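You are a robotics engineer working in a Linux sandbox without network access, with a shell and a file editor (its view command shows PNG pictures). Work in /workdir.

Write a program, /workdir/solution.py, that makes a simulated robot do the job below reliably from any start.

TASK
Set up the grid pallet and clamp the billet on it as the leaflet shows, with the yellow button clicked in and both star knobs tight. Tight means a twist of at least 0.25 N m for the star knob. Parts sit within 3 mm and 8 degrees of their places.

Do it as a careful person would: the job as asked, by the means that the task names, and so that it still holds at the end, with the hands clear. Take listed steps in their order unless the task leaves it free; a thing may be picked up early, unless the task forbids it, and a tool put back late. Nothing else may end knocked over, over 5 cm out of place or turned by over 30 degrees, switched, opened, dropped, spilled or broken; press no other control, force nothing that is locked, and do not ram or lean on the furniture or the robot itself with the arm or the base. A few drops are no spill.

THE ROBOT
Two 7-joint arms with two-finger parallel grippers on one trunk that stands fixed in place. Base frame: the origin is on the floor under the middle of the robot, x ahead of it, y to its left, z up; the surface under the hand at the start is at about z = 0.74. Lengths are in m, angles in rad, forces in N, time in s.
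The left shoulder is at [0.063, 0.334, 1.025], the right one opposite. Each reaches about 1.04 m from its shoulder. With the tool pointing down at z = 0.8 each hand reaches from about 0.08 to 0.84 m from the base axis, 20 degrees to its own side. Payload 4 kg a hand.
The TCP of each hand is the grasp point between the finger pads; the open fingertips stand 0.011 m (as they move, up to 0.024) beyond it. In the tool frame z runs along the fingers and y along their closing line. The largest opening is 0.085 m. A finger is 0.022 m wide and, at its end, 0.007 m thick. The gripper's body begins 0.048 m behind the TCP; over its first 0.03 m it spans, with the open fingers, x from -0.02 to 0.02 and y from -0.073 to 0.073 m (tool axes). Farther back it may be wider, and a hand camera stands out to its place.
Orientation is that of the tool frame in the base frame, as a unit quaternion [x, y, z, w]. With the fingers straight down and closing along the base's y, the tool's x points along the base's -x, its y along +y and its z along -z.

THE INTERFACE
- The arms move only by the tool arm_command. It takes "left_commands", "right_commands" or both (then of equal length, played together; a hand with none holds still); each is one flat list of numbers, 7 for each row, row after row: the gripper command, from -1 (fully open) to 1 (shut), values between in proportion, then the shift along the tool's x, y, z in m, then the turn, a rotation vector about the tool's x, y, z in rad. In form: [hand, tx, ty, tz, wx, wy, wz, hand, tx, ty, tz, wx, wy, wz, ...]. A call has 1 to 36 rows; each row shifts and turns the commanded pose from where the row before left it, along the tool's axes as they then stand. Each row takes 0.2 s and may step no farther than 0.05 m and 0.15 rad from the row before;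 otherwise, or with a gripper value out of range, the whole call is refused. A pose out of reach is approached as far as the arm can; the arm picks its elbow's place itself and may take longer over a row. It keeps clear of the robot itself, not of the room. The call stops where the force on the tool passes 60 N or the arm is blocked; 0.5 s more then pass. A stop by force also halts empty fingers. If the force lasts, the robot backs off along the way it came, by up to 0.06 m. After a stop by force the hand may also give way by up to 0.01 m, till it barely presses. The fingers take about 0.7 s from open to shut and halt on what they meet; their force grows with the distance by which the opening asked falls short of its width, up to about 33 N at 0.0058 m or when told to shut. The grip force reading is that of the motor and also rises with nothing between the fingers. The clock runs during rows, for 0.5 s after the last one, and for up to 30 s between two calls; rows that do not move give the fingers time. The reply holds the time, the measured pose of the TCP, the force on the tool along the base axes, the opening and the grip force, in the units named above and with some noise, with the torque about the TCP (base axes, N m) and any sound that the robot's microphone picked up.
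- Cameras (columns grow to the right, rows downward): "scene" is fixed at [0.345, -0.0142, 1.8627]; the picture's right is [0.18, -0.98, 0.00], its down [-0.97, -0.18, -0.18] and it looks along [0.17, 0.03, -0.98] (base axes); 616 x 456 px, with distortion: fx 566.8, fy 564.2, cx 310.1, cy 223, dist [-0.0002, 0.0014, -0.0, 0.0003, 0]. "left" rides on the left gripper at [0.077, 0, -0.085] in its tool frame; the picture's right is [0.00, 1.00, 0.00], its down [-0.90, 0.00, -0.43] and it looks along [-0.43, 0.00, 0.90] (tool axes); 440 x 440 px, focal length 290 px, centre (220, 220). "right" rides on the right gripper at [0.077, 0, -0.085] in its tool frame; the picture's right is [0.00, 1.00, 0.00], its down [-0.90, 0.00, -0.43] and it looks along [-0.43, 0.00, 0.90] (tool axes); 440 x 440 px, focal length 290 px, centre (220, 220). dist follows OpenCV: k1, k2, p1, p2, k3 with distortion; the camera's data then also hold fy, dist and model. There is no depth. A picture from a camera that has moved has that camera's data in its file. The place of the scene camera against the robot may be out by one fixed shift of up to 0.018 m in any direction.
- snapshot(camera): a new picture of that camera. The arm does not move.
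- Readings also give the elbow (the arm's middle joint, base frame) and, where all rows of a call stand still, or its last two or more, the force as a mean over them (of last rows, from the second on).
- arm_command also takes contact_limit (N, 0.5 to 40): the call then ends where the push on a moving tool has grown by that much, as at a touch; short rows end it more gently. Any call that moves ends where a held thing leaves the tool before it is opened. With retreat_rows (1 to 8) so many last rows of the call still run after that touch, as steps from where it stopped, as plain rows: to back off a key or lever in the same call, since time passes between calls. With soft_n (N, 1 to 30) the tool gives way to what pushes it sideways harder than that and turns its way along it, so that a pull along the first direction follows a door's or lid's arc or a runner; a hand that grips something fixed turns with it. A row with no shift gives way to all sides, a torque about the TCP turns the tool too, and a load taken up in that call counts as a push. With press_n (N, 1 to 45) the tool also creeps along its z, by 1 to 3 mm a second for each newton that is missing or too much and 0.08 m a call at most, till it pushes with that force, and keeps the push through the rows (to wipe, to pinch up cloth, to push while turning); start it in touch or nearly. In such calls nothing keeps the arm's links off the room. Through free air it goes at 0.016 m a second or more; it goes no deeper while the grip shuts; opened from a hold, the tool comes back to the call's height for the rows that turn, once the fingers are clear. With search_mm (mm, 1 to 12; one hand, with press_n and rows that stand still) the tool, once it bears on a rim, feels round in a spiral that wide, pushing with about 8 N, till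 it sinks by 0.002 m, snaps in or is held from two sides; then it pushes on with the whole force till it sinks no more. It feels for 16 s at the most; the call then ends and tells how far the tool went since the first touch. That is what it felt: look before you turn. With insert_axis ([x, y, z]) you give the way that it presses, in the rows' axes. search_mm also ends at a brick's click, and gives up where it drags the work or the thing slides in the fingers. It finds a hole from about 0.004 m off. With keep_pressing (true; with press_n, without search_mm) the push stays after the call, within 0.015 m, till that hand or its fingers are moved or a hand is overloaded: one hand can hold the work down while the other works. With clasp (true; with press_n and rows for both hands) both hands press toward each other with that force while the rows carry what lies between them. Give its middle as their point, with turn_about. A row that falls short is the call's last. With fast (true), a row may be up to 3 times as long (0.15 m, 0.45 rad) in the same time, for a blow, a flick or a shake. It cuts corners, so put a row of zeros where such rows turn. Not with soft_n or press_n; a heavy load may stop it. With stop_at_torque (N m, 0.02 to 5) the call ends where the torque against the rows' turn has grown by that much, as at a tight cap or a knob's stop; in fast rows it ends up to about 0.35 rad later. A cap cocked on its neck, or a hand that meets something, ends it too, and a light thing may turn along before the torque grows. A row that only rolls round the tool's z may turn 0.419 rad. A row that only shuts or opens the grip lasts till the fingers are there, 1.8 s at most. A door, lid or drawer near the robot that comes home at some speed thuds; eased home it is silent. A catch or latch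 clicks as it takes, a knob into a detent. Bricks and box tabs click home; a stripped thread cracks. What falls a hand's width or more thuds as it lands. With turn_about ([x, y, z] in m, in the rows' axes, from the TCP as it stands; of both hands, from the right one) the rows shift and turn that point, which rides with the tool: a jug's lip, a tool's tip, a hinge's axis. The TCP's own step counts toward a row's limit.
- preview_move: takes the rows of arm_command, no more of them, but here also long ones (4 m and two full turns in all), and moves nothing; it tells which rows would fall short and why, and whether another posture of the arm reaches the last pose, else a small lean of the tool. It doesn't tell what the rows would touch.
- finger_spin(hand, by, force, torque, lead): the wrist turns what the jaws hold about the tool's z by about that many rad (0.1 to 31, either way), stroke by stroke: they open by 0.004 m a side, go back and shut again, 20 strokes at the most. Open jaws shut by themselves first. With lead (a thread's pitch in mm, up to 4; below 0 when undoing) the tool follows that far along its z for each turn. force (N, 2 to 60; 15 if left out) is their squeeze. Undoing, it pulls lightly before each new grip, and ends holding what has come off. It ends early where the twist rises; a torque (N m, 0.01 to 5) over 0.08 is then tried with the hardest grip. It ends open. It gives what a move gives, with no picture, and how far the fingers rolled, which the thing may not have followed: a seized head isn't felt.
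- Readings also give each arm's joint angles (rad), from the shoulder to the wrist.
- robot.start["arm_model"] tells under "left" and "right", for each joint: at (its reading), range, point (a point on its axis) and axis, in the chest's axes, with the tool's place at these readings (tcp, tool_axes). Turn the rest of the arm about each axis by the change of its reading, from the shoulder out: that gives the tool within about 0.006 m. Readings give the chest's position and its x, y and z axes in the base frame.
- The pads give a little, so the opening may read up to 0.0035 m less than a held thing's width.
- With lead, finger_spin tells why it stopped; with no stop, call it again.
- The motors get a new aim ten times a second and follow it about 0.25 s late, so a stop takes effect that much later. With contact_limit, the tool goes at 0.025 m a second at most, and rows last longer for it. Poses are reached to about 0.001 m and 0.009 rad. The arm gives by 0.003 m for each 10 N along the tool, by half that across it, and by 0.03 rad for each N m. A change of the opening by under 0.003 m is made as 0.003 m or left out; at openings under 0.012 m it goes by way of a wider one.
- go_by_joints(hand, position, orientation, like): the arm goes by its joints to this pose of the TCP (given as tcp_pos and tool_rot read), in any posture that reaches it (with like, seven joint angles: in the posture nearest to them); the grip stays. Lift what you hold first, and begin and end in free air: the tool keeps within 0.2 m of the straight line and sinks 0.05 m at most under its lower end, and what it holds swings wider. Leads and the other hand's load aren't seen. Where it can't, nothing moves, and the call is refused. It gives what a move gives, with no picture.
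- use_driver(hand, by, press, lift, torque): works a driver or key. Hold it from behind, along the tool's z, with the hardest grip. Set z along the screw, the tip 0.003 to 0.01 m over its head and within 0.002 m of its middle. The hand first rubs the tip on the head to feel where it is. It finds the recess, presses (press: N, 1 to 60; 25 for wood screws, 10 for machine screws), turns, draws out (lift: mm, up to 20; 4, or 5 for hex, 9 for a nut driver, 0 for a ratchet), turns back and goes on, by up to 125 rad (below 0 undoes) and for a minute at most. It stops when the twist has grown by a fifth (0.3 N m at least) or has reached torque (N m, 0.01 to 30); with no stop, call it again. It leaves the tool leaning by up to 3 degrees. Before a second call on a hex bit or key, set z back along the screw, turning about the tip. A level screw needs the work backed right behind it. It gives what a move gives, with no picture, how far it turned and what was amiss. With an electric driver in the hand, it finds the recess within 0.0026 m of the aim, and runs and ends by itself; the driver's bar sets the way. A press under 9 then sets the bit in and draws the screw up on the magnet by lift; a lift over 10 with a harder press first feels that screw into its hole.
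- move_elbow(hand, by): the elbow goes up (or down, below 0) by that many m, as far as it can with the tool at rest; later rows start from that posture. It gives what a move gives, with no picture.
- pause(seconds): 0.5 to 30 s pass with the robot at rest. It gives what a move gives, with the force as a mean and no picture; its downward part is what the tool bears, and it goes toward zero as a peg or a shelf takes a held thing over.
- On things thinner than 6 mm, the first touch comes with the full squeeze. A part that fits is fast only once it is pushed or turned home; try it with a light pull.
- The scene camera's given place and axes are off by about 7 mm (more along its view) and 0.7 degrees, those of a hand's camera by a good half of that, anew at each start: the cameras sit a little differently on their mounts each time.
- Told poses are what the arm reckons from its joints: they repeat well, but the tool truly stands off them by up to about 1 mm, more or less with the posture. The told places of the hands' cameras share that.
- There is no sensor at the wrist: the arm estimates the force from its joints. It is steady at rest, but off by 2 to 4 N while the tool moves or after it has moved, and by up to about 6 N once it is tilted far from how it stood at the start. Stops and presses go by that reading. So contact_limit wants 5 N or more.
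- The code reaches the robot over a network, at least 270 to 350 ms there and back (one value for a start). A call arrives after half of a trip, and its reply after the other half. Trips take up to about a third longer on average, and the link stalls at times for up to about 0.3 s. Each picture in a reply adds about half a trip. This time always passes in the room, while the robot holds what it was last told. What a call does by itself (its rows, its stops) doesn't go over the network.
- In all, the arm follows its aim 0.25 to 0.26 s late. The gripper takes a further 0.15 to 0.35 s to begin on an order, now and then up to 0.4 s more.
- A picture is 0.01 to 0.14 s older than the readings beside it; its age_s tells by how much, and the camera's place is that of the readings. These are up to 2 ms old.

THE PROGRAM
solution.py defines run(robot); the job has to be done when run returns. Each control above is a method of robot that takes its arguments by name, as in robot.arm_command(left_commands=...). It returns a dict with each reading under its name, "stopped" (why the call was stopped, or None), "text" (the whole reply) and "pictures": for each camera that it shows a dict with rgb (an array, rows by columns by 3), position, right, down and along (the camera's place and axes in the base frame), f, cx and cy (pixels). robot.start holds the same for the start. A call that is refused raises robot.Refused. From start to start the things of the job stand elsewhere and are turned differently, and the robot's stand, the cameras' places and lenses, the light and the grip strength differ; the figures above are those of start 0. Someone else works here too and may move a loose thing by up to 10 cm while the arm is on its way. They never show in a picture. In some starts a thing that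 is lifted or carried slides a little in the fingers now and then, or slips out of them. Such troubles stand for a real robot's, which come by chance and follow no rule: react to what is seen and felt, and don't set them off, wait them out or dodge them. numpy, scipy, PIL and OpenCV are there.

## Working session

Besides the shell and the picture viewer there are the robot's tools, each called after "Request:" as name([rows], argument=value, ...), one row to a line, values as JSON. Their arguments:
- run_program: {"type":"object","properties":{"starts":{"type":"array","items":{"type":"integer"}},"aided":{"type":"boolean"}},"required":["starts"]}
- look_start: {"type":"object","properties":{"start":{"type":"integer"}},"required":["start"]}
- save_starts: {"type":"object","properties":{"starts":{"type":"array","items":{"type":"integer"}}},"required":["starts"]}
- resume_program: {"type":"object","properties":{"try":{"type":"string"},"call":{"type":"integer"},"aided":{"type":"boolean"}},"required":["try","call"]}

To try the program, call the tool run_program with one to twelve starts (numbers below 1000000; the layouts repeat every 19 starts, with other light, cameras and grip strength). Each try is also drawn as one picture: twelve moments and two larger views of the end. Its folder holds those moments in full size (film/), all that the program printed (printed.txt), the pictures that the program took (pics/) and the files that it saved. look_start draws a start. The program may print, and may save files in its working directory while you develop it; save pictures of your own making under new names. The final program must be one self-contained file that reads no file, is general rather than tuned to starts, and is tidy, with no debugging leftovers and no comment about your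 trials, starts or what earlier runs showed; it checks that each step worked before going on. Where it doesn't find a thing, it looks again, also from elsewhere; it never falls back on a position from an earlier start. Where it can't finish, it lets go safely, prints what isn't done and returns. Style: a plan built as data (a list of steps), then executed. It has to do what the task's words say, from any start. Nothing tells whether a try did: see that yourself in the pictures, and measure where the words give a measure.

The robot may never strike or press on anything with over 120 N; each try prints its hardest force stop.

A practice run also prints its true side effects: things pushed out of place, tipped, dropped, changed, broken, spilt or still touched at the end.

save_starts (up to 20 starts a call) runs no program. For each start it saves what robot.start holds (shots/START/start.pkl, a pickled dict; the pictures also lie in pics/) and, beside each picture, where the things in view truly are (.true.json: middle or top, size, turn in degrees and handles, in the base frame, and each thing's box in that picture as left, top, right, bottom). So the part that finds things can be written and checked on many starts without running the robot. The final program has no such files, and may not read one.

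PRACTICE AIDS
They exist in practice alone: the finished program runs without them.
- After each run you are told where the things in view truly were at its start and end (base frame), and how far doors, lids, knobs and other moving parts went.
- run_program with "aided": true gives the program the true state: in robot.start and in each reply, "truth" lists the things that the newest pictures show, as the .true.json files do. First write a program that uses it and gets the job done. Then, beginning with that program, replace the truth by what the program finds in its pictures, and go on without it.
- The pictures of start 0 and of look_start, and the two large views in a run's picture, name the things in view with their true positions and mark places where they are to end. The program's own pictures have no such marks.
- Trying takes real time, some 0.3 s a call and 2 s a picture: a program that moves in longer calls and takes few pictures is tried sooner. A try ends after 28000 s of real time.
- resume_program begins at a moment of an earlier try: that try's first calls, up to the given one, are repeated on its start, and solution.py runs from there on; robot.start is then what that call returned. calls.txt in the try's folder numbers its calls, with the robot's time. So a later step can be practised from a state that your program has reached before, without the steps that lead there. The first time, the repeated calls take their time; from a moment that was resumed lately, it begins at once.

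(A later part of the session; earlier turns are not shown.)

```bash
cd /workdir; cat src/f_job.py
```

```text
# ---------------------------------------------------------------- the plan

@dataclass(eq=False)
class Step:
    action: str                 # the method of Job that does it
    kind: Kind
    place: str
    seat: np.ndarray = None     # the part's final pose on the pallet
    way: tuple = ((0, 0, PEG + 2.5),)       # its last stretch, as offsets from the seat (mm)
    proud: float = 0.0          # how far above its seat it may stay for now (mm)
    drop: float = 0.0           # how far it may slide down by itself where the fingers lack room (mm)

    def __str__(self):
        return f"{self.action} the {self.kind.name} on {self.place}"


def on_grid(action, kind, name, height=0.0, yaw=0.0, **options):
    return Step(action, kind, name, flat(*GRID[name] * MM, height * MM, yaw), **options)


PLAN = [
    *(on_grid("mount", PAD, name, drop=4) for name in ("C3", "E3", "C2", "E2")),
    *(on_grid("mount", PIN, name) for name in ("B2", "C4", "E4")),
    *(on_grid("mount", POST, name) for name in ("A3", "G3")),
    on_grid("mount", BUTTON, "G5", proud=4, drop=4),
    on_grid("click", BUTTON, "G5"),
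    Step("inspect", PALLET, "the table"),
    Step("mount", BILLET, "the pads", flat(-0.3 * MM, -7 * MM, 12 * MM),
         ((1.3, -3.5, 61), (2.3, -3.5, 1.5), (0, -0.5, 1.5))),
    Step("mount", JAW, "C1 and E1", flat(0, -60 * MM, 0), ((0, -3, 26), (0, -3, PEG + 2.5), (0, 0, PEG + 2.5))),
    Step("inspect", BILLET, "the pads"),
    *(on_grid("mount", STRAP, name, 35.5, yaw, way=((0, 0, 37),)) for name, yaw in zip(STUDS, (0, np.pi))),
    *(on_grid("mount", WASHER, name, 50, way=((0, 0, 22.5),), drop=8) for name in STUDS),
    *(on_grid("mount", KNOB, name, 59.5, way=((0, 0, 13),), proud=6) for name in STUDS),
    *(on_grid("tighten", KNOB, name, 59.5) for name in STUDS),
]
ATTEMPTS = 16                   # for each step; each hop counts as one
TORQUE, TIGHT = 0.45, 0.33      # N m: what the knobs are turned with, and what they must hold


# ---------------------------------------------------------------- keeping track of the table

SURVEY = {"right": (-0.08, -0.3, -0.52), "left": (0.42, 0.22, 0.02)}


class Bench:
    """The two arms, and what their cameras have found on the table."""

    def __init__(self, robot):
        self.robot = robot
        self.arms = {hand: Arm(robot, hand) for hand in HANDS}
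        self.arm = self.arms["right"]       # the one at work
        self.things = []        # the pallet comes first
        self.lost = []          # kinds of which a thing has gone, and where it was last
        self.shunned = []       # poses of the tool that have failed

    @property
    def pallet(self):
        return self.things[0]

    def besides(self, thing):
        return [other for other in self.things if other is not thing]

    def lose(self, thing):
        """Forgets where a thing is, so that it gets looked for."""
        self.things.remove(thing)
        self.lost.append((thing.kind, thing.centre))

    def relief(self, wary=False):
        """What the arm at work has to keep clear of; if wary, also all that may have got onto the pallet."""
        unknown = [Thing(HEADROOM, self.pallet.pose)] if wary and self.things else []
        return Relief(self.besides(self.arm.load) + unknown, TABLE_Z + (0.05 if wary else 0.03))

    def relief_around(self, thing):
        """What is in the way of picking a thing up; the table counts as no higher than that thing allows."""
        feet = [Thing(FOOT, other.pose) for other in self.things if other.kind is LEAFLET]
        on_foot = any(foot.holds(np.r_[thing.centre[:2], foot.centre[2]], 0) for foot in feet)
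        return Relief(self.besides(thing), min(TABLE_Z, thing.corners[:, 2].min() - on_foot * FOOT_HEIGHT * MM))

    def park(self):
        arm, aside = self.arm, PARK[self.arm.hand]
        try:
            if not is_near(arm.aim, aside, 0.03, 0.2):
                arm.travel(aside, self.relief(wary=True))
        finally:
            if arm.is_twisted and arm.pose[2, 3] > aside[2, 3] - 0.08:
                arm.untwist(aside)

    def take_arm(self, hand):
        """Puts that hand to work, once the other one is out of its way."""
        if hand != self.arm.hand or self.arm.is_twisted:
            self.park()
        self.arm = self.arms[hand]
        return self.arm

    def look_at(self, point, yaw, tilt, distance, relief):
        """A view of a point from the free and easy pose that is most like the one asked for."""
        arm = self.arm
        options = np.array(list(product(np.arange(-12, 12) * np.pi / 12, np.arange(-2, 5) * 0.2, (0, 0.05, 0.12))))
        tools = np.array([aimed(point, yaw + turn, tilt + lean, distance + back) for turn, lean, back in options])
        costs = strain(posture(arm.hand, tools)) + abs(options) @ [1, 2, 6] + shyness(tools, self.shunned)
        points, leaflet, around = arm.points, relief.leaflet, point + 0.012 * np.array([X, -X, Y, -Y])
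        for index in np.argsort(costs)[:np.isfinite(costs).sum()]:
            screened = leaflet and hidden(around, (tools[index] @ CAMERA)[:3, 3], leaflet.shape, leaflet.pose).sum() > 1
            if not screened and relief.gaps(tools[[index]], points)[0, -1] > CLEARANCE:
                arm.travel(tools[index], relief)
                return arm.look()
        raise Mishap(f"the {arm.hand} hand can't look at {point.round(2)}")

    def look_round(self, point, distance, hand=None):
        """Views of a point from three sides."""
        arm = self.take_arm(hand or HANDS[int(point[1] < 0)])
        arm.opening = FULL_OPENING
        ahead = np.arctan2(*(point - SHOULDER[arm.hand])[1::-1])
        views, relief = [], self.relief(wary=True)
        for turn, tilt in ((1.4, 0.2), (0, 0.6), (-1.4, 0.2)):
            with suppress(Mishap):
                views.append(self.look_at(point, ahead + turn, tilt, distance, relief))
        return views

    def survey(self, yaw=0.0, height=1.16, rows=((0.5, 0.3), (0.7, 0.42))):
        """Views of the whole table."""
        views, relief = [], self.relief(wary=True)
        for hand, ys in SURVEY.items():
            arm = self.take_arm(hand)
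            arm.opening = FULL_OPENING
            for (x, tilt), order in zip(rows, (1, -1, 1)):
                for y in ys[::order]:
                    with suppress(Mishap):
                        arm.travel(aimed(np.array([x, y, height]), yaw, tilt, 0), relief)
                    views.append(arm.look())
        return views

    def find_pallet(self, views):
        """Finds the pallet anew; what is mounted on it goes along."""
        found = []
        find_missing(PALLET, views, found)
        if found and self.things:
            self.move_pallet(found[0].pose)
        self.things = self.things or found
        return bool(found)

    def move_pallet(self, pose):
        move = pose @ inv(self.pallet.pose)
        for thing in self.things:
            if thing.steps or thing is self.pallet:
                thing.pose = move @ thing.pose

    def find_pallet_and_leaflet(self, views):
        if not self.find_pallet(views):
            return False
        self.things[1:] = [best_leaflet(views, self.pallet)]
        return self.things[1].support > LEAFLET.enough

    def take_stock(self):
        """Calibrates both cameras on the fingers and the pallet, and finds everything."""
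        views = self.survey()
        for arm in self.arms.values():
            fit_mount([view for view in views if view.mount is arm.mount])
        if not self.find_pallet_and_leaflet(views):
            views += self.survey(0.4, 1.1, ((0.42, 0.2), (0.62, 0.2)))
            if not self.find_pallet_and_leaflet(views):
                raise Mishap("the pallet or the leaflet isn't to be seen")
        views += self.look_round(self.pallet.centre, 0.27)
        for arm in sorted(self.arms.values(), key=lambda arm: arm.mount is views[-1].mount):
            own = [view for view in views if view.mount is arm.mount]
            log("fingers", arm.hand, arm.mount * 1000)  #DEV
            self.pallet.pose = fit(PALLET.shape, self.pallet.pose, own, ON_TABLE, (6, 4, 3, 2, 1.5),
                                   mount=arm.mount, fingers=view_of_fingers(own)).pose
            log("calibrated", arm.hand, arm.mount * 1000, self.pallet.pose[:3, 3] * 1000)  #DEV
        self.things[1] = best_leaflet(views, self.pallet)
        for kind in KINDS:
            find_missing(kind, views, self.things)
        log_things(self.things)  #DEV
        for kind in KINDS:
            with suppress(Mishap):
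                self.look_closer(kind, views)

    def look_closer(self, kind, views, most=3):
        """Goes to the spots that may be a lacking thing of this kind; from close by, a weaker match will do."""
        visited = []
        while lacking(kind, self.things) and len(visited) < most:
            point = next_spot(kind, views, self.things, visited, 0.05)
            if point is None:
                break
            visited.append(point)
            close = self.look_round(point, 0.16 + 1.5 * kind.shape.radius)
            find_missing(kind, close, self.things, slack=0.1)
            log("closer", kind.name, point, "lacking", lacking(kind, self.things), [v.index for v in close])  #DEV

    def search_for(self, kind, point=None):
        """Looks for a lacking thing where it was last, then all over the table, then from other sides."""
        count = len(self.things)
        rounds = [self.survey, partial(self.survey, 0.5, 1.05, ((0.38, 0.2), (0.55, 0.2), (0.72, 0.3)))]
        if point is not None:
            rounds.insert(0, partial(self.look_round, np.r_[point[:2], TABLE_Z], 0.3))
        for look in rounds if lacking(kind, self.things) else ():
            views = look()
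            find_missing(kind, views, self.things)
            if len(self.things) == count:
                self.look_closer(kind, views)
            log("search", kind.name, point, "lacking", lacking(kind, self.things), [v.index for v in views])  #DEV
            if len(self.things) > count:
                log_things(self.things[-1:])  #DEV
                return True
        return False

    def refit_pallet(self, views):
        """Fits the pallet to the view that shows it best, and brings the other views in line with that one."""
        if not views:
            raise Mishap("the pallet can't be looked at")
        matches = [fit(PALLET.shape, self.pallet.pose, [view], ON_TABLE, (10, 7, 5, 3, 2, 1.5), self.things[1:])
                   for view in views]
        best = max(matches, key=lambda match: match.evidence)
        log_fit("pallet", PALLET, self.pallet.pose, best, [views[[m is best for m in matches].index(True)]])  #DEV
        if best.support < FOUND:
            self.lost.append((PALLET, self.pallet.centre))
            raise Mishap("the pallet isn't where it was")
        self.move_pallet(best.pose)
        for view, match in zip(views, matches):
            if match.support > FOUND:
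                view.told = best.pose @ inv(match.pose) @ view.told

    def refit_load(self, view):
        """Measures where the held part sits in the fingers; it may have slid down."""
        arm = self.arm
        thing, pose, others = arm.load, view.tool @ arm.held, self.besides(arm.load)
        freedom = IN_HAND @ np.kron(np.eye(2), view.tool[:3, :3].T)
        match = fit(thing.shape, pose, [view], freedom, (5, 4, 3, 2, 1.5), others)
        if match.support < 0.55 or not is_near(match.pose, pose, 1.8 * MM, 0.06):
            log_fit("held first", thing.kind, pose, match, [view], view.tool)  #DEV
            freedom = np.r_[freedom, [[0, 0, 0.005, 0, 0, 0]], 4 * freedom[4:5]]
            slid = [fit(thing.shape, raised(pose, -slide), [view], freedom, (6, 4, 3, 2, 1.5), others)
                    for slide in (0.001, 0.004, 0.007, 0.01)]
            match = max(match, *slid, key=lambda other: other.support)
        log_fit("held", thing.kind, pose, match, [view], view.tool)  #DEV
        if match.support > 0.4:
            thing.pose, arm.held = match.pose, inv(view.tool) @ match.pose


# ---------------------------------------------------------------- doing the steps

class Job(Bench):
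    """Works through the plan."""

    @property
    def pending(self):
        return [step for step in PLAN if not any(step in thing.steps for thing in self.things)]

    def resting_pose(self, step, like):
        """The pose of a part that has just been put in the step's seat."""
        return step.kind.like_pose(self.pallet.pose @ raised(step.seat, step.proud * MM), like)

    def sits(self, step, pose, tolerance):
        """Whether a part in this pose is where the step wants it."""
        error = inv(self.pallet.pose @ step.seat) @ pose
        turn = wrap(yaw_of(error) * step.kind.symmetry) / step.kind.symmetry if step.kind.symmetry in (1, 2) else 0
        height = error[2, 3] - np.clip(error[2, 3], -1.5 * MM, step.proud * MM)
        return norm([*error[:2, 3], height]) < tolerance and error[2, 2] > np.cos(0.1) and abs(turn) < 0.11

    def part_at(self, step):
        """The part that is in the step's seat, or on its way down into it."""
        step = next(other for other in PLAN if other.kind is step.kind and other.place == step.place)
        seated = (thing for thing in self.things if thing.kind is step.kind and self.sits(step, thing.pose, 2 * MM))
        return next(seated, None)

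    def loose(self, kind):
        """The parts of a kind to choose from; one that lies astray on the pallet comes first."""
        loose = [thing for thing in self.things if thing.kind is kind and not thing.steps]
        strays = [thing for thing in loose if self.pallet.holds(np.r_[thing.centre[:2], TABLE_Z + 0.01], 0)]
        return strays[:1] or loose

    def plan(self, step):
        """The loose part that is easiest to bring to the step's place and its first hop, or None."""
        kind, plans = step.kind, []
        goal = Station(kind, self.pallet.pose @ raised(step.seat, step.proud * MM * (kind is KNOB)), self.shunned,
                       drop=step.drop * MM)
        reliefs = {thing: self.relief_around(thing) for thing in self.loose(kind)}
        stops = []
        for most_roll, good_enough in ((0.16, 2 * HOP_COST + 1), (0.16, np.inf), (0.7, np.inf)):
            sources = {thing: Station(kind, thing.pose, self.shunned, np.inf, 0, most_roll) for thing in reliefs}
            for thing in sorted(sources, key=lambda thing: (sources[thing].picking + goal.putting).min()):
                hop = first_hop(sources[thing], goal, stops, reliefs[thing])
                plans += [(thing, hop)] if hop else []
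                if hop and hop.cost < HOP_COST + 1.2:
                    break
            if any(hop.cost < good_enough for _, hop in plans):
                return min(plans, key=lambda plan: plan[1].cost)
            stops = stops or stops_for(kind, self.pallet, Relief(self.things), self.shunned)
        return None

    def sight(self, thing, views):
< truncated lines 295-314 >
...   depth = thing.corners[:, 2].max() - apply(tool, arm.points)[:, 2].min() + 3 * MM
        over = raised(tool, depth) if len(way) == 2 else tool @ flat(0, 0, -0.025)
        for aside in (0, 1.1, -1.1, 2.2, -2.2) if play < 2 * MM else (0,):
            shift = flat(0, aside * MM, 0)
            if not arm.feel(way[:-1] * (aside == 0) + [over @ shift]):
                arm.home_in(over @ shift, min(0.8 * MM, play / 2))
                arm.feel([tool @ shift])
            if arm.pose[2, 3] < tool[2, 3] + 2.5 * MM:
                return
            if arm.pose[2, 3] > over[2, 3] + 3 * MM:
                break
        raise Mishap(f"the fingers met something beside the {thing.kind.name}", tool)

    def pick_up(self, thing, hop):
        """Looks at a part from close by, grips it as the hop says, and lifts it clear."""
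        arm, relief, planned = self.arm, self.relief(), hop.source @ hop.grip
        yaw, tilt, _ = tool_angles(planned[:3, :3])
        arm.opening = opening_for(hop.width)
        views = [self.look_at(thing.centre, yaw, 0.05 if tilt > 0.25 else 0.45, 0.17 + thing.shape.radius, relief)]
        arm.travel(arm.clear_above(planned, relief), relief)
        views.append(arm.look())
        self.sight(thing, views)
        thing.pose = thing.kind.like_pose(thing.pose, hop.source)
        tool = thing.pose @ hop.grip
        if not is_near(tool, planned, 0.006, 0.2):
            raise Mishap(f"the {thing.kind.name} lies otherwise than it seemed")
        self.reach_round(thing, tool, (arm.opening - hop.width) / 2)
        arm.set_opening(0)
        if abs(arm.width - hop.width + MM) > 4 * MM:
            arm.set_opening(opening_for(hop.width))
            self.lose(thing)
            raise Mishap(f"the grip on the {thing.kind.name} failed", tool)
        held = inv(arm.pose) @ thing.pose
        off_centre = apply(held, thing.shape.centre) - apply(inv(hop.grip), thing.shape.centre)
        arm.load, arm.held = thing, shifted(held, -Y * off_centre[1])
        if arm.rise(self.relief()):
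            self.let_go()
            raise Mishap(f"the {thing.kind.name} doesn't come free", tool)

    def let_go(self):
        """Opens the fingers a little and draws them up."""
        arm = self.arm
        arm.load = None
        arm.set_opening(opening_for(arm.width + MM))
        arm.follow(arm.way_up(self.relief()), 0.015)

    def lower(self, pose, drop=0.0):
        """Sets the load down on the table, or wherever it comes to bear."""
        arm, relief = self.arm, self.relief()
        arm.travel(arm.clear_above(raised(pose, drop) @ inv(arm.held), relief), relief)
        self.refit_load(arm.look())
        arm.feel(arm.way_down(raised(pose, drop or -2 * MM) @ inv(arm.held), relief), force=6)

    def insert(self, hop, step):
        """Brings the load along the step's way into its seat."""
        arm, relief = self.arm, self.relief()
        seat = at_height(inv(self.pallet.pose) @ hop.target, step.seat[2, 3])
        start, depth = np.add(step.way[0], [0, 0, 4]), max(step.proud, hop.drop / MM)

        def tool_at(*offset):
            return self.pallet.pose @ shifted(seat, np.multiply(offset, MM)) @ inv(arm.held)

        def measure():
            view = arm.look()
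            self.refit_load(view)
            self.refit_pallet([view])

        def is_in():
            log("seated at", (arm.pose - tool_at(0, 0, 0))[:3, 3] * 1000)  #DEV
            return arm.pose[2, 3] < tool_at(0, 0, depth + 2.7)[2, 3]

        arm.travel(arm.clear_above(tool_at(*start), relief), relief)
        measure()
        if arm.feel([at_height(tool_at(*start), arm.aim[2, 3]), tool_at(*start)]):
            raise Mishap(f"the {step.kind.name} met something on its way down", arm.pose)
        for _ in range(3):
            measure()
            for offset in step.way:
                arm.feel([tool_at(*offset)], force=8)
            if len(step.way) == 1:
                arm.home_in(tool_at(*step.way[0]))
            bottom = tool_at(*step.way[-1][:2], hop.drop / MM or depth - 1.5)
            arm.feel([bottom], 0.002, 6)
            if not is_in():
                arm.feel_to(bottom[2, 3], 0.0015, 12)
            if not is_in():
                arm.feel_round()
            if is_in() or arm.feel_to(tool_at(*start)[2, 3], force=12):
                return
            arm.follow([tool_at(*start)], 0.01)
        raise Mishap(f"the {step.kind.name} doesn't go in", arm.pose)

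    def recover(self, hop, step):
        """Frees the hand after a mishap: a load that it still holds goes back where it came from."""
        arm, thing = self.arm, self.arm.load
        over_seat = thing and hop.last and norm((thing.pose - hop.target)[:2, 3]) < 0.015
        with suppress(Mishap):
            if thing and arm.width > 4 * MM:
                if not arm.rise(self.relief()):
                    self.lower(hop.source)
                self.let_go()
        if arm.load and arm.width > 4 * MM:
            with suppress(Mishap):
                arm.feel_to(TABLE_Z)
            self.let_go()
        elif arm.load and over_seat:
            thing.pose = self.resting_pose(step, hop.target)
        elif arm.load:
            self.lose(thing)
        arm.load = None
        arm.rise(self.relief(wary=True), 20)

    def hop(self, step, thing, hop):
        """Moves a part one hop nearer to the step's place."""
        log_hop(step, thing, hop)  #DEV
        self.take_arm(hop.hand).snapped = False
        try:
            self.pick_up(thing, hop)
            if hop.last:
                self.insert(hop, step)
                thing.pose = self.resting_pose(step, thing.pose)
            else:
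                self.lower(hop.target, hop.drop)
                thing.pose = hop.target
            self.let_go()
        except Mishap as mishap:
            self.note(step, mishap)
            self.recover(hop, step)

    def match_seat(self, thing, step, views, freedom):
        """The best fit of a part to the views, starting from the poses that it may have in its seat."""
        seat = thing.kind.like_pose(self.pallet.pose @ step.seat, thing.pose)
        turns = np.arange(4) * np.pi / 12 if thing.kind is KNOB else [0]
        heights = {0, step.proud * MM, max(0, round((thing.pose - seat)[2, 3], 3))}
        poses = [seat @ flat(0, 0, height, turn) for height, turn in product(heights, turns)]
        match = max((fit(thing.shape, pose, views, freedom, (8, 6, 4, 3, 2, 1.5), self.besides(thing))
                     for pose in poses), key=lambda match: match.evidence)
        log_fit("placed e%.0f" % match.evidence, thing.kind, seat, match, views)  #DEV
        return match

    def confirm(self, thing, step):
        """Looks whether a part sits as the step wants it, and again from other sides in case of doubt."""
        views = [self.arm.look()]
        for doubt, tolerance in ((False, 2 * MM), (True, 3 * MM)):
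            if doubt or not views[0].shows(thing.centre):
                views += self.look_round(thing.centre, 0.18, self.arm.hand)
            self.refit_pallet(views)
            match = self.match_seat(thing, step, views, SLIDE)
            if doubt:
                leaning = self.match_seat(thing, step, views, FREE)
                match = leaning if leaning.support > match.support + 0.06 else match
            if match.support > 0.45 and self.sits(step, match.pose, tolerance):
                seat = self.pallet.pose @ step.seat
                height = np.clip((match.pose - seat)[2, 3], 0, step.proud * MM)
                thing.pose = frame(match.pose[:3, :3], raised(seat, height)[:3, 3])
                thing.steps += (step,)
                return
        thing.steps = ()
        if match.support > 0.45:
            thing.pose = match.pose
        else:
            self.sight(thing, views)
        raise Mishap(f"the {thing.kind.name} doesn't sit right")

    def hover(self, thing, point, opening, tilts):
        """Brings the handiest arm over a point of a part; gives the pose that has the fingertips there."""
        turns = [tool_rotation(yaw, tilt) for yaw, tilt in product(np.arange(24) * np.pi / 12, tilts)]
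        tools = np.array([frame(turn, point - turn @ [-0.009 * (turn[2, 0] > 0.1), 0, fingertip(opening)])
                          for turn in turns])
        costs = np.array([strain(posture(hand, tools)) + 0.2 * norm(tools - arm.aim, axis=(1, 2))
                          for hand, arm in self.arms.items()])
        costs += 3 * tools[:, 2, 0] + shyness(tools, self.shunned)
        costs += Relief(self.besides(thing)).crowding(tools, opening)
        if not np.isfinite(costs).any():
            raise Mishap(f"the fingers can't get at the {thing.kind.name}")
        hand_index, index = np.unravel_index(costs.argmin(), costs.shape)
        arm, relief, on_thing = self.take_arm(HANDS[hand_index]), self.relief(), inv(thing.pose) @ tools[index]
        arm.opening = opening_for(opening + 0.008)
        arm.travel(arm.clear_above(tools[index], relief), relief)
        if thing.steps:
            self.refit_pallet([arm.look()])
        tool = thing.pose @ on_thing
        arm.home_in(arm.way_down(tool, relief)[0])
        return tool

    def make_room(self, thing):
        """Pushes a part that the fingers can't get round to where there is more room."""
        relief, body = Relief(self.besides(thing), 0), apply(thing.pose, thing.shape.solids[0].edges[:, POINT])
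        middle = body.mean(0)

        def room(way):
            gaps = relief.gaps([flat(*way * length) for length in (0.01, 0.02, 0.03)], body)
            return (gaps > -2 * MM).sum() - norm(middle + 0.03 * way - 0.5 * X)

        ways = [rot(Z * turn * np.pi / 8) @ X for turn in range(16)]
        ways = [way for way in ways if not relief.overhangs(middle + 0.03 * way, 0)]
        for way in sorted(ways, key=room, reverse=True):
            in_line = body[abs((body - middle) @ np.cross(way, Z)) < 0.014]
            behind = middle + way * (((in_line - middle) @ way).min() - 0.017)
            with suppress(Mishap):
                tool = self.hover(thing, behind, 0, (0, 0.25, 0.5, 0.75))
                self.arm.set_opening(0)
                if not self.arm.feel(self.arm.way_down(tool, self.relief())):
                    self.arm.feel([shifted(tool, 0.04 * way)], force=6)
                self.arm.rise(self.relief(), 20)
                break
        self.lose(thing)

    def mount(self, step):
        """Brings a part a hop nearer to the step's seat, and confirms it once it is there."""
        if not self.part_at(step):
            if not self.loose(step.kind) and not self.search_for(step.kind):
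                raise Mishap(f"no {step.kind.name} is to be seen")
            plan, first = self.plan(step), self.loose(step.kind)[0]
            if not plan:
                self.sight(first, self.look_round(first.centre, 0.2))
                plan = self.plan(step)
            if plan:
                self.hop(step, *plan)
            else:
                self.make_room(first)
        if thing := self.part_at(step):
            self.confirm(thing, step)

    def click(self, step):
        """Pushes the button home with the tips of the shut fingers."""
        thing = self.part_at(step)
        tool = self.hover(thing, apply(thing.pose, Z * 0.015), 0, (0, 0.25, 0.5, 0.75))
        self.arm.set_opening(0)
        self.arm.feel([raised(tool, -0.004)], force=6)
        for force in (20, 36):
            self.arm.feel_to(tool[2, 3] - 0.04, 0.0015, force)
            log("click", (self.arm.pose - tool)[:3, 3] * 1000, [arm.snapped for arm in self.arms.values()])  #DEV
            if any(arm.snapped for arm in self.arms.values()):
                break
        self.arm.follow([raised(tool, 0.025)], 0.015)
        self.arm.set_opening(0.04)
        self.confirm(thing, step)

    def tighten(self, step):
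        """Turns the knob down till it hardly yields any more to a firm twist."""
        thing = self.part_at(step)
        tool = self.hover(thing, apply(thing.pose, Z * 0.005), 0.035, (0,))
        try:
            if self.arm.feel([tool]):
                raise Mishap("the fingers met something beside the knob", tool)
            self.arm.home_in(tool)
            spins = (self.arm.spin(TORQUE) for _ in range(8))
            if not any(rolled < 1.2 and twist > TIGHT for rolled, twist in spins):
                raise Mishap("the knob doesn't get tight")
        finally:
            self.arm.set_opening(0.055)
            self.arm.rise(self.relief(), 20)
        self.confirm(thing, step)

    def check_seats(self):
        """Looks at the pallet from three sides: the steps of a part that has left its seat are undone."""
        views = self.look_round(self.pallet.centre, 0.25, self.arm.hand)
        self.refit_pallet(views)
        for thing in [thing for thing in self.things[1:] if thing.steps]:
            match = self.match_seat(thing, thing.steps[-1], views, SLIDE)
            if match.evidence < -15 or match.support > 0.6 and not self.sits(thing.steps[-1], match.pose, 3.5 * MM):
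                print(f"a {thing.kind.name} has left its seat")
                self.lose(thing)

    def inspect(self, step):
        """Makes sure that all is still in its seat before more parts cover it."""
        self.check_seats()
        if not self.lost:
            self.pallet.steps += (step,)

    def note(self, step, mishap):
        print(f"{step}: {mishap}")
        log_mishap(mishap)  #DEV
        if mishap.tool is not None:
            self.shunned.append(mishap.tool)

    def find_lost(self):
        """Looks for the things that have gone from where they were."""
        while self.lost:
            kind, point = self.lost.pop()
            if kind is PALLET:
                self.find_pallet(self.survey())
            else:
                self.search_for(kind, point)

    def work(self):
        """Does the steps in their order, each as often as it takes, within reason."""
        attempts = Counter()
        if not dev_begin(self):  #DEV
            self.take_stock()
        while self.pending and attempts[self.pending[0]] < ATTEMPTS:
            step = self.pending[0]
            attempts[step] += 1
            if dev_step(self, step, attempts[step]): break  #DEV
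            try:
                self.find_lost()
                getattr(self, step.action)(step)
            except Mishap as mishap:
                self.note(step, mishap)
        self.check_seats()

    def withdraw(self):
        """Parks the arm at work with its fingers open; the other one is parked already."""
        with suppress(Mishap):
            self.arm.rise(self.relief(wary=True), 20)
            self.arm.opening = FULL_OPENING
            self.park()


def run(robot):
    robot = dev_robot(robot)  #DEV
    job = Job(robot)
    try:
        job.work()
    except Mishap as mishap:
        print(mishap)
    job.withdraw()
    for step in job.pending:
        print("not done:", step)
    dev_end(job)  #DEV
```

```bash
cd /workdir; cat src/c_view3.py; sed -n 290,318p src/f_job.py
```

```text
# ---------------------------------------------------------------- the parts

PITCH, PEG = 30, 11         # mm: from hole to hole of the pallet, and a peg's length
PALLET_HEIGHT, FOOT_HEIGHT = 25, 3
GRID = {column + str(row + 1): np.array([(index - 3) * PITCH, (row - 2) * PITCH])
        for index, column in enumerate("ABCDEFG") for row in range(5)}
STUDS = ("B3", "F3")
UPRIGHT, FLIPPED, LYING = (0, 0), (0, 180), (0, 90)
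FOUND, SURE = 0.5, 0.64     # the support of a match that counts, and of one that ends a search
# Ways to pinch a part: which of its solids, along which axis, and at what extra cost.
ENDWISE, ACROSS, FLATWISE = ([0], 0, 0.0), ([0], 1, 0.0), ([0], 2, 0.5)
PEG_HANDLES = (ACROSS, ([1], 1, 1.0), ([0, 1], 2, 1.0))


@dataclass(eq=False)
class Kind:
    """A sort of thing. Its frame has z up as it is mounted, and the origin on its seat."""
    name: str
    shape: Shape
    count: int = 1
    symmetry: int = 1                       # how many turns about z look alike; 0 for round things
    spot: tuple = ()                        # its paint, height and half width (mm) as seen from afar
    enough: float = FOUND                   # the support with which it counts as found
    handles: tuple = (ACROSS,)
    rests: tuple = (UPRIGHT,)               # the turns (degrees about x, y) in which it can lie
    steady_rests: tuple = (UPRIGHT, LYING)  # those in which it may be put down

    @property
    def spins(self):
        """The turns about z that leave it looking the same."""
        count = self.symmetry or 36
        return np.array([flat(0, 0, 0, 2 * np.pi * index / count) for index in range(count)])

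    def like_pose(self, pose, like):
        """Of the poses in which it looks the same as in this one, the one most like another."""
        if self.symmetry == 0:
            return frame(turn_onto(like[:3, 2], pose[:3, 2]) @ like[:3, :3], pose[:3, 3])
        return max(pose @ self.spins, key=lambda other: np.sum(other[:3, :3] * like[:3, :3]))

    def rest_poses(self, x, y, floor, rests=None, steps=None):
        """The ways in which it can lie at a place."""
        steps = steps or 12 * int(np.ceil(self.shape.radius / 0.02).clip(1, 6))
        poses = []
        for rest in rests or self.rests:
            turns = np.arange(steps) * 2 * np.pi / steps
            if sum(rest) % 180 == 0:
                turns = turns[:steps // self.symmetry] if self.symmetry else [0.0]
            tilt = rot(np.radians([*rest, 0]))
            poses += [resting(self.shape, rot(Z * turn) @ tilt, x, y, floor) for turn in turns]
        return poses


def pegged(radius, height, paint, chamfer, peg_paint=STEEL):
    """A round head on a peg."""
    return Shape([rod(radius, 0, height, paint, (0, chamfer)), rod(4.8, -PEG, 0, peg_paint, (1.5, 0))])


def star(z):
    """The outline of a star knob."""
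    angles = np.arange(48) * np.pi / 24
    radii = 17.5 + 1.5 * np.cos(6 * angles)
    return np.c_[radii * np.cos(angles), radii * np.sin(angles), np.full(48, z)]


def rack(half_length, half_width, holes):
    return Shape([block((-half_length, half_length), (-half_width, half_width), (0, 22), METAL, 5)],
                 [hole(5.5, 22, BRIGHT, x, y) for x, y in holes])


JAW_RESTS = [(-78, 0), (-34, 0), (90, 0), (180, 0), UPRIGHT]

PALLET = Kind(
    "pallet",
    Shape([block((-112.2, 112.2), (-82.2, 82.2), (-PALLET_HEIGHT, 0), METAL, 6),
           block((-112, 112), (-85, -82.2), (-PALLET_HEIGHT, 0), RED, 6)]
          + [rod(4, 0, 70, STEEL, (0, 0), *GRID[name]) for name in STUDS],
          [hole(5.1, 0, BRIGHT, *GRID[name]) for name in GRID if name not in STUDS]),
    spot=(BRIGHT, 25, 90), enough=0.35)
LEAFLET = Kind(
    "leaflet", Shape([extruded([(0, 4), (1, 4), (162, 283), (161, 283)], 210, STEEL, 8), rod(1, 0, 4, STEEL)]),
    enough=0.45)
BIG_RACK = Kind(
    "big rack", rack(70, 46, [(x, y) for x in (-48, 0, 48) for y in (-24, 24)]),
    count=2, symmetry=2, spot=(BRIGHT, 24, 45))
SMALL_RACK = Kind("small rack", rack(50, 30, [(-30, 6), (30, 6)]), spot=(BRIGHT, 24, 45))
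BILLET = Kind(
    "billet", Shape([block((-51.4, 51.4), (-29, 29), (0, 23.5), METAL, 4)]),
    symmetry=2, spot=(BRIGHT, 24, 45), handles=(ACROSS, FLATWISE), rests=[UPRIGHT, (90, 0)], steady_rests=[UPRIGHT])
JAW = Kind(
    "side jaw",
    Shape([block((-41.7, 41.7), (-9.6, 19.6), (0.3, 27.7), GREEN), block((-40, 40), (19.6, 23), (14, 27), STEEL)]
          + [rod(4.8, -PEG, 0.3, STEEL, (1.5, 0), x) for x in (-PITCH, PITCH)]),
    spot=(GREEN, 18, 30), handles=(ENDWISE, FLATWISE), rests=JAW_RESTS, steady_rests=JAW_RESTS)
KNOB = Kind(
    "star knob",
    Shape([loft([star(7), star(21.5)], RED, inset=1.5), rod(10, 0, 7, STEEL)], [hole(4.3, 21.5, BRIGHT)]),
    count=2, symmetry=6, spot=(RED, 18, 18), rests=[UPRIGHT, FLIPPED, LYING])
PIN = Kind(
    "stop pin", pegged(7.75, 30, BLUE, 0.8),
    count=3, symmetry=0, spot=(BLUE, 24, 10), handles=PEG_HANDLES, rests=[UPRIGHT, LYING, FLIPPED])
PAD = Kind(
    "rest pad", pegged(9.0, 12, BRASS, 1.0),
    count=4, symmetry=0, spot=(YELLOW, 15, 10), handles=PEG_HANDLES, rests=[UPRIGHT, LYING, (0, 68), FLIPPED])
BUTTON = Kind(
    "button", pegged(9.8, 14.8, YELLOW, 1.0, YELLOW),
    symmetry=0, spot=(YELLOW, 15, 10), handles=PEG_HANDLES, rests=[UPRIGHT, LYING, (0, 65), FLIPPED])
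POST = Kind(
    "heel post", pegged(8.8, 36, BLACK, 0.8),
    count=2, symmetry=0, spot=(BLACK, 15, 16), handles=PEG_HANDLES, rests=[UPRIGHT, LYING, FLIPPED])
STRAP = Kind(
    "strap clamp",
    Shape([extruded([(-42, 0), (34, 0), (34, 6), (21.5, 13.5), (-42, 13.5)], 12, BLACK)],
          [hole(4.9, 13.5, BRIGHT), hole(4.9, 0, BRIGHT, facing=-1)]),
    count=2, spot=(BLACK, 15, 16), handles=(ENDWISE, ACROSS, FLATWISE),
    rests=[UPRIGHT, FLIPPED, (90, 0), (-90, 0)], steady_rests=[UPRIGHT, (90, 0), (-90, 0)])
WASHER = Kind(
    "washer", Shape([rod(10.8, 0, 8.6, METAL)], [hole(4.7, 8.6, BRIGHT), hole(4.7, 0, BRIGHT, facing=-1)]),
    count=2, symmetry=0, spot=(BLACK, 8.6, 4), rests=[UPRIGHT, LYING])

# The room that things on the pallet may take up; the room over and under the leaning leaflet, and its foot.
HEADROOM = Kind("headroom", Shape([block((-125, 125), (-100, 100), (0, 92), BRIGHT, 50)]))
SLOPE = Kind("slope", Shape([extruded([(0, 0), (162, 283), (0, 283)], 210, BRIGHT, 50)]))
NOOK = Kind("nook", Shape([extruded([(0, 0), (162, 0), (162, 283)], 210, BRIGHT, 50)]))
FOOT = Kind("foot", Shape([block((0, 190), (-210, 210), (0, FOOT_HEIGHT), BRIGHT, 50)]))

FIXTURES = (PALLET, BIG_RACK, SMALL_RACK)
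FLAT_TOPS = (*FIXTURES, BILLET)
# Things are searched for in this order, so that no kind takes the place of a larger one.
KINDS = (*FLAT_TOPS, JAW, KNOB, PIN, BUTTON, PAD, STRAP, POST, WASHER)
# For some kinds: the one that looks much the same, and the lead in support that a match must have over that one.
LOOK_ALIKES = {SMALL_RACK: (BILLET, 0), BILLET: (SMALL_RACK, 0), BUTTON: (PAD, -0.09), PAD: (BUTTON, 0.09)}


@dataclass(eq=False)
class Thing:
    """Something that has been found, and where it is thought to be."""
    kind: Kind
    pose: np.ndarray
    support: float = 1.0
    steps: tuple = ()       # those of the plan that are done with it

    @property
    def shape(self):
        return self.kind.shape

    @property
    def centre(self):
        return apply(self.pose, self.shape.centre)

    @property
    def corners(self):
        return apply(self.pose, self.shape.corners)

    @property
    def top(self):
        return apply(self.pose, self.shape.solids[0].corners)[:, 2].max()

    def holds(self, points, margin):
        """Whether any of the points lies in it, or within the margin of it."""
        local = apply(inv(self.pose), points)
        return any(((local @ solid.core[:, :3].T + solid.core[:, 3]).max(-1) < margin).any()
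                   for solid in self.shape.solids)


# ---------------------------------------------------------------- finding things

MAP_STEP = 2 * MM
MAP = np.stack(np.meshgrid(np.arange(0.18, 1.0, MAP_STEP), np.arange(-0.72, 0.62, MAP_STEP), [TABLE_Z],
                           indexing="ij"), -1)[:, :, 0].astype(np.float32)
DEBUG = 0  #DEV


def spots(kind, views, known):
    """Places where the views show a spot of the kind's paint and size that no known thing explains."""
    paint, height, size = kind.spot
    see_through = () if kind in (*FLAT_TOPS, WASHER) else FLAT_TOPS
    total, count = np.zeros((2, *MAP.shape[:2]), np.float32)
    for view in views:
        explained = np.zeros((view.size, view.size), np.uint8)
        for thing in known:
            for solid in thing.shape.solids if thing.kind not in see_through else ():
                view.cover(explained, apply(thing.pose, solid.corners))
        pixels = view.pixels(apply(inv(view.camera) @ flat(0, 0, height * MM), MAP)).astype(np.float32)
        grey = view.sample(GREY, pixels)
        if paint.channel == GREY:
            value = paint.sign * np.log(grey).clip(-0.8, 0 if see_through else 0.6)
        else:
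            value = view.sample(paint.channel, pixels) / (grey + 0.3)
        usable = np.isfinite(value) & (cv2.remap(explained, pixels, None, cv2.INTER_NEAREST) == 0)
        total += np.where(usable, value, 0)
        count += usable
    mean, seen = total / np.maximum(count, 1), (count > 0).astype(np.float32)

    def average(width):
        sigma = width * MM / MAP_STEP
        return cv2.GaussianBlur(mean, (0, 0), sigma) / (cv2.GaussianBlur(seen, (0, 0), sigma) + 0.2)

    strength = average(size / 2) - (average(1.4 * size) if size < 20 else 0)
    peaks = (strength > 0.04) & (strength == cv2.dilate(strength, np.ones((7, 7))))
    return MAP[peaks][np.argsort(-strength[peaks])] + Z * height * MM


def next_spot(kind, views, known, tried, spacing):
    """The strongest spot on the table that lies apart from those tried, or None."""
    for point in spots(kind, views, known):
        offset = point - known[0].centre if known else np.zeros(3)
        if -0.29 < offset[0] < 0.45 and abs(offset[1]) < 0.59:
            if all(norm(point - old) > spacing for old in tried):
                return point
    return None


def best_views(point, views):
    """The views that show a point, the closest and most central first."""
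    def awkwardness(view):
        local = apply(inv(view.camera), point)
        return norm(local) ** 3 / local[2] ** 2
    return sorted((view for view in views if view.shows(point)), key=awkwardness)[:6]


def recognise(kind, point, views, known, radius=None):
    """The thing of this kind that best explains the views near a point, on the table or on something."""
    views = best_views(point, views)
    radius = radius or 0.55 * kind.shape.radius + 0.006
    bases = [thing for thing in known if thing.kind in (*FLAT_TOPS, STRAP, WASHER)]
    bases += [Thing(FOOT, thing.pose) for thing in known if thing.kind is LEAFLET]
    under = [base for base in bases if kind not in FLAT_TOPS and base.holds(np.r_[point[:2], base.top - 2 * MM], 0.02)]
    floors = {TABLE_Z} | {round(base.top - sunk * MM, 3) for base in under for sunk in (0, PEG)}
    best = Match(flat(*point), 0.0, -np.inf)
    for floor in sorted(floors, key=lambda floor: abs(floor - TABLE_Z)):
        if views and floor >= TABLE_Z and best.support < SURE:
            match = search(kind.shape, kind.rest_poses(*point[:2], floor), views, radius, known)
            if 0.35 < match.support < FOUND and len(views) > 1 and kind not in FIXTURES:
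                leaning = fit(kind.shape, match.pose, views, FREE, others=known)
                match = leaning if leaning.support > match.support + 0.12 else match
            centre = apply(match.pose, kind.shape.solids[0].corners.mean(0))
            if DEBUG: print(kind.name,point,floor,len(views),centre,round(match.pose[2,2],2),round(match.support,2),round(match.evidence))  #DEV
            if match.evidence > best.evidence and not any(other.holds(centre, 0.002) for other in known):
                best = match
    return Thing(kind, best.pose, best.support)


def lacking(kind, known):
    return kind.count - sum(thing.kind is kind for thing in known)


def is_mistaken(thing, views, known):
    """Whether what was taken for this thing is rather a look-alike that hasn't been found yet."""
    other, lead = LOOK_ALIKES.get(thing.kind, (None, 0))
    if other is None or not lacking(other, known):
        return False
    return thing.support < recognise(other, thing.centre, views, known, 0.008).support + lead


def find_missing(kind, views, known, slack=0.0):
    """Adds to the known things those of a kind that are lacking and that the views show."""
    count, tried, found = lacking(kind, known), [], []
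    while len(tried) < 3 * count + 10 and sum(thing.support > SURE for thing in found) < count:
        point = next_spot(kind, views, known + found, tried, 0.008)
        if point is None:
            break
        tried.append(point)
        thing = recognise(kind, point, views, known + found)
        if thing.support > kind.enough - slack and not is_mistaken(thing, views, known + found):
            found.append(thing)
    known += sorted(found, key=lambda thing: -thing.support)[:count]


def best_leaflet(views, pallet):
    """The best match for the leaflet, which stands somewhere behind the pallet and faces the robot."""
    poses = [pose for pose in LEAFLET.rest_poses(*(pallet.centre + 0.3 * X)[:2], TABLE_Z) if pose[0, 0] > 0.9]
    match = search(LEAFLET.shape, poses, views, 0.25, [pallet])
    return Thing(LEAFLET, match.pose, match.support)
                return min(plans, key=lambda plan: plan[1].cost)
            stops = stops or stops_for(kind, self.pallet, Relief(self.things), self.shunned)
        return None

    def sight(self, thing, views):
        """Measures a thing anew in close views."""
        others = self.besides(thing)
        matches = [fit(thing.shape, thing.pose, views, AT_REST, others=others)]
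        for radius in (0.008, 0.02):
            seen = recognise(thing.kind, thing.centre, views, others, radius)
            matches.append(fit(thing.shape, seen.pose, views, AT_REST, others=others))
            match = max(matches, key=lambda match: match.evidence)
            if match.support > 0.55:
                break
        log_fit("sight", thing.kind, thing.pose, match, views)  #DEV
        if match.support < 0.39:
            self.lose(thing)
            raise Mishap(f"the {thing.kind.name} isn't where it was")
        thing.pose = match.pose

    def reach_round(self, thing, tool, play):
        """Brings the open fingers down round a part; where they have little play, they feel to either side."""
        arm = self.arm
        way = arm.way_down(tool, self.relief())
        depth = thing.corners[:, 2].max() - apply(tool, arm.points)[:, 2].min() + 3 * MM
        over = raised(tool, depth) if len(way) == 2 else tool @ flat(0, 0, -0.025)
        for aside in (0, 1.1, -1.1, 2.2, -2.2) if play < 2 * MM else (0,):
            shift = flat(0, aside * MM, 0)
            if not arm.feel(way[:-1] * (aside == 0) + [over @ shift]):
```

View /workdir/runs/030_start12010/film.png

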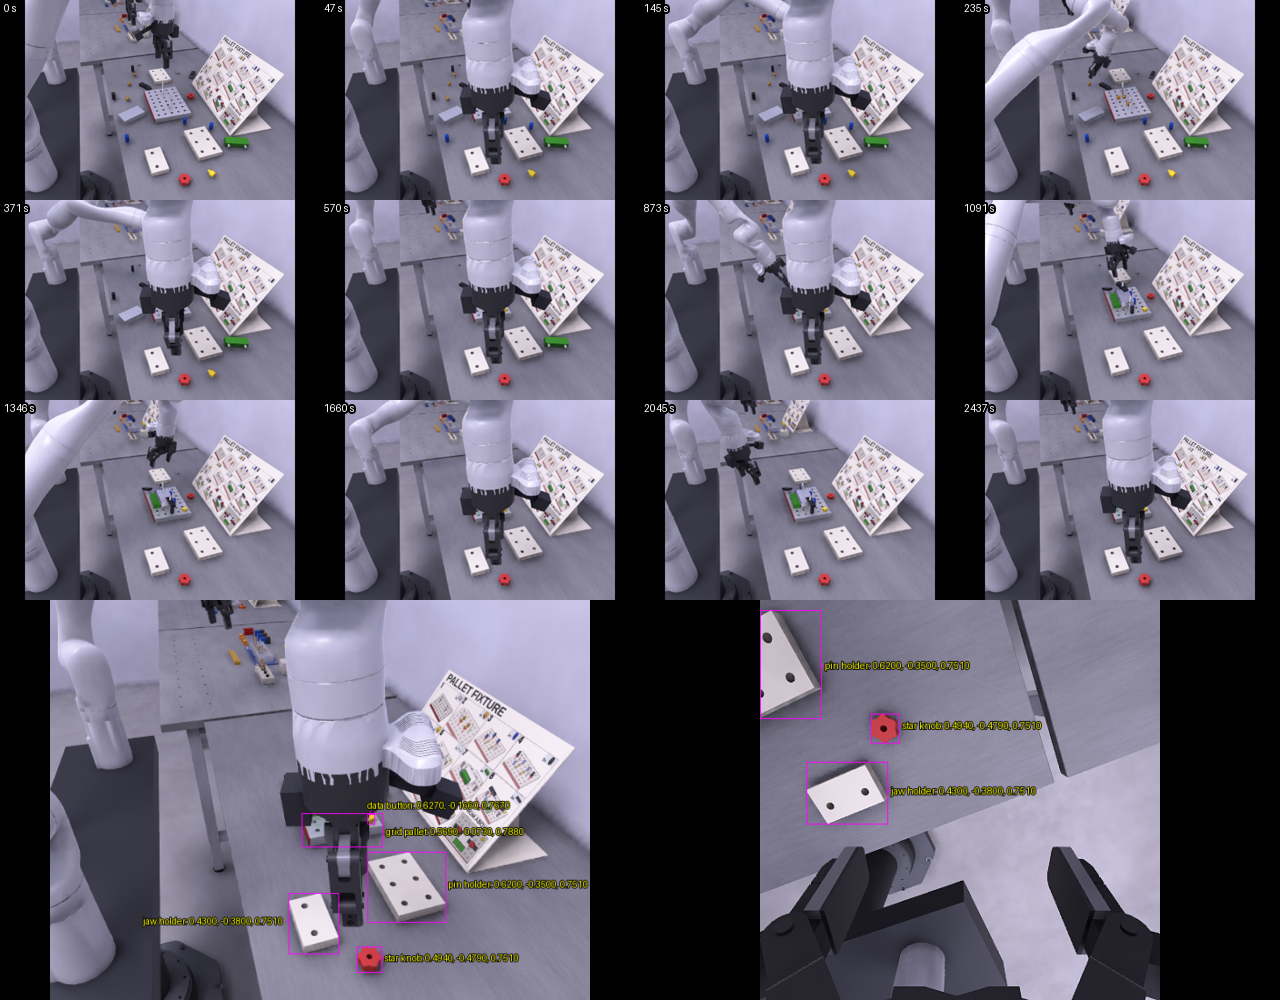

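```bash
cd /workdir; export OMP_NUM_THREADS=1 OPENBLAS_NUM_THREADS=1; cat sv.py; python3 sv.py 030_start12010 86 97; sed -n '/STEP 15 /,/STEP 16 /p' runs/030_start12010/log.txt | cut -c1-200 | head -50
```

```text
from fv import *
R=Run(sys.argv[1]); a,b=int(sys.argv[2]),int(sys.argv[3])
ims=[Image.fromarray(R.view(i).rgb) for i in range(a,b)]
sheet(ims,'v/a.png',int(os.environ.get('N',4)),int(os.environ.get('SZ',380)))
STEP 15 mount the strap clamp on B3 call 323 real 928
HOP c323 strap clamp B3 right last cost 3.2 from [0.515 0.113 0.746] [120.   0.  -0.] to [ 0.572 -0.012  0.799] [88.  0.  0.] w24
   c elbow [ 0.469  0.929 -0.298  0.813  0.038  1.391  1.415]
   c travel 37 1.850 0.000
   c325 t668 l n20  err [ 0.1 -0.3  1.9] [ 2  0 -3] F [0. 1. 1.] w85.2 q [-0.3  0.2  0.4  1.6 -0.1  1.2  0.3] 
   c travel 39 1.950 0.000
   c326 t674 r n21  err [-0.6 -0.1 -1.2] [1 3 1] F [-0.  0.  0.] w32.8 q [ 0.3  1.   0.6  1.1 -0.   1.1 -1.5] 
   c elbow [ 0.382  0.958  0.265  1.121  0.265  1.091 -1.686]
   c travel 9 0.450 0.001
   c329 t678 r n6  err [-0.   0.4  0.2] [1 2 2] F [ 0.  0. -1.] w32.8 q [ 0.8  1.   0.   1.  -0.   1.1 -1.3] 
 fit#115 sight strap clamp s0.65 d [ 1.6 -0.6 -0.8] r [-0.1 -0.1 -0.4]
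   c331 t681 r n8 {'contact_limit': 7} err [ 0.1 -0.2  0. ] [2 3 1] F [ 1. -1.  0.] w32.8 q [ 0.8  1.   0.   1.  -0.   1.1 -1.3] 
   c332 t682 r n3 {'contact_limit': 7} err [-0.3 -0.5  0.7] [2 3 1] F [-0. -1. -0.] w32.8 q [ 0.8  1.   0.   1.1 -0.   1.  -1.3] 
   c333 t684 r n1  err [-0.1 -0.2  0.3] [3 5 1] F [-0. -2.  0.] w24.0 q [ 0.8  1.   0.   1.1 -0.   1.  -1.3] 
   c334 t687 r n10 {'contact_limit': 12} err [-0.4  0.4  0.3] [2 3 1] F [-0.  0. -4.] w24.0 q [ 0.8  1.   0.   1.  -0.   1.1 -1.3] 
   c travel 9 0.540 0.031
   c335 t689 r n8  err [-6.2 14.3  0.1] [-2  2 65] F [ 1.  0. -1.] w0.0 q [ 0.6  0.8 -0.1  1.1  0.1  1.2 -1.1] row 6 (right hand): the held thing left the tool
MISHAP the strap clamp slipped out of the fingers
   c336 t691 r n4 {'contact_limit': 20} err [ 0.1 -0.6  0.3] [ 1 -1  0] F [ 0. -1. -1.] w0.0 q [ 0.6  0.8 -0.1  1.1  0.1  1.2 -1.1] 
   c travel 31 1.550 0.000
   c337 t696 r n17  err [-0.5 -0.2 -0.6] [ 2  0 -1] F [-1.  2. -1.] w0.0 q [-0.   0.3 -0.8  1.6  0.2  1.2 -0.4] 
   c travel 31 1.550 0.000
   c338 t700 l n17  err [-1.  -0.   0.1] [ 2  4 -5] F [-0.  1. -0.] w85.2 q [ 0.7  0.8  0.2  1.1  0.1  1.3 -1.4] 
   c travel 23 1.150 0.000
   c340 t704 l n13  err [0.1 0.7 0.2] [ 1 -1  1] F [-1.  1.  0.] w85.2 q [ 0.4  0.5 -0.2  1.7  0.2  0.6 -0.2] 
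   c travel 23 1.150 0.000
   c342 t708 l n13  err [ 0.1 -0.5 -0.7] [2 1 1] F [-2.  3.  1.] w85.2 q [ 0.2  0.9 -0.7  1.1  0.4  1.3  1.2] 
   c elbow [ 0.351  0.798 -0.305  1.08   0.023  1.253  1.396]
   c travel 35 1.750 0.000
   c345 t742 l n19  err [0.8 0.4 1. ] [ 4  3 -1] F [-2.  1.  0.] w85.2 q [-0.3  0.2  0.4  1.6 -0.1  1.2  0.3] 
   c elbow [-0.002  0.26  -0.756  1.646  0.225  1.216 -0.401]
   c travel 41 2.050 0.000
   c347 t748 r n22  err [ 0.1  0.8 -0.1] [ 2 -4 -4] F [-1. -0. -0.] w85.2 q [ 0.6  0.5  0.1  1.9  0.2  0.8 -1.7] 
   c travel 21 1.103 0.000
   c349 t752 r n12  err [0.3 0.8 0.1] [6 1 3] F [ 1.  1. -0.] w85.2 q [ 1.2  0.4 -0.4  2.1  0.3  0.5 -0.3] 
   c travel 21 1.083 0.000
   c351 t756 r n12  err [0.3 0.2 0.7] [-1  1 -2] F [ 1. -0.  1.] w85.2 q [ 1.7  0.6 -1.   2.   0.4  0.8  1. ] 
closer strap clamp [ 0.322 -0.02   0.755] lacking 1 [91, 92, 93]
   c elbow [ 1.351  0.475 -0.442  1.944 -0.005  0.747  1.491]
   c travel 31 1.553 0.000
   c354 t778 r n17  err [ 0.3 -1.1 -1.5] [ 2  0 -3] F [1. 0. 1.] w85.2 q [ 0.1  0.3 -0.9  1.6  0.3  1.2 -0.5] 
   c travel 27 1.350 0.000
   c355 t782 l n15  err [-0.4 -0.  -0.6] [ 7  3 -2] F [-1.  2.  2.] w85.2 q [ 0.8  0.6  0.2  1.5  0.1  1.1 -1.5] 
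   c travel 39 1.976 0.002
   c357 t788 l n24  err [-0.1  0.3 -0.1] [ 4  0 -1] F [-3.  0. -2.] w85.2 q [-0.5  0.8 -0.9  2.   0.2  0.3  1. ] 
   c elbow [ 0.017  0.56  -0.091  2.025 -1.049  0.588  2.107]
   c travel 9 0.454 0.000
   c360 t794 l n6  err [ 0.3 -0.1 -0.2] [6 0 0] F [-1.  2. -0.] w85.2 q [ 0.5  0.6  0.3  1.6 -0.4  0.9  1.6] 
closer strap clamp [0.51  0.082 0.755] lacking 0 [94, 95, 96]
search strap clamp [0.566 0.006 0.856] lacking 0 [88, 89, 90]
```

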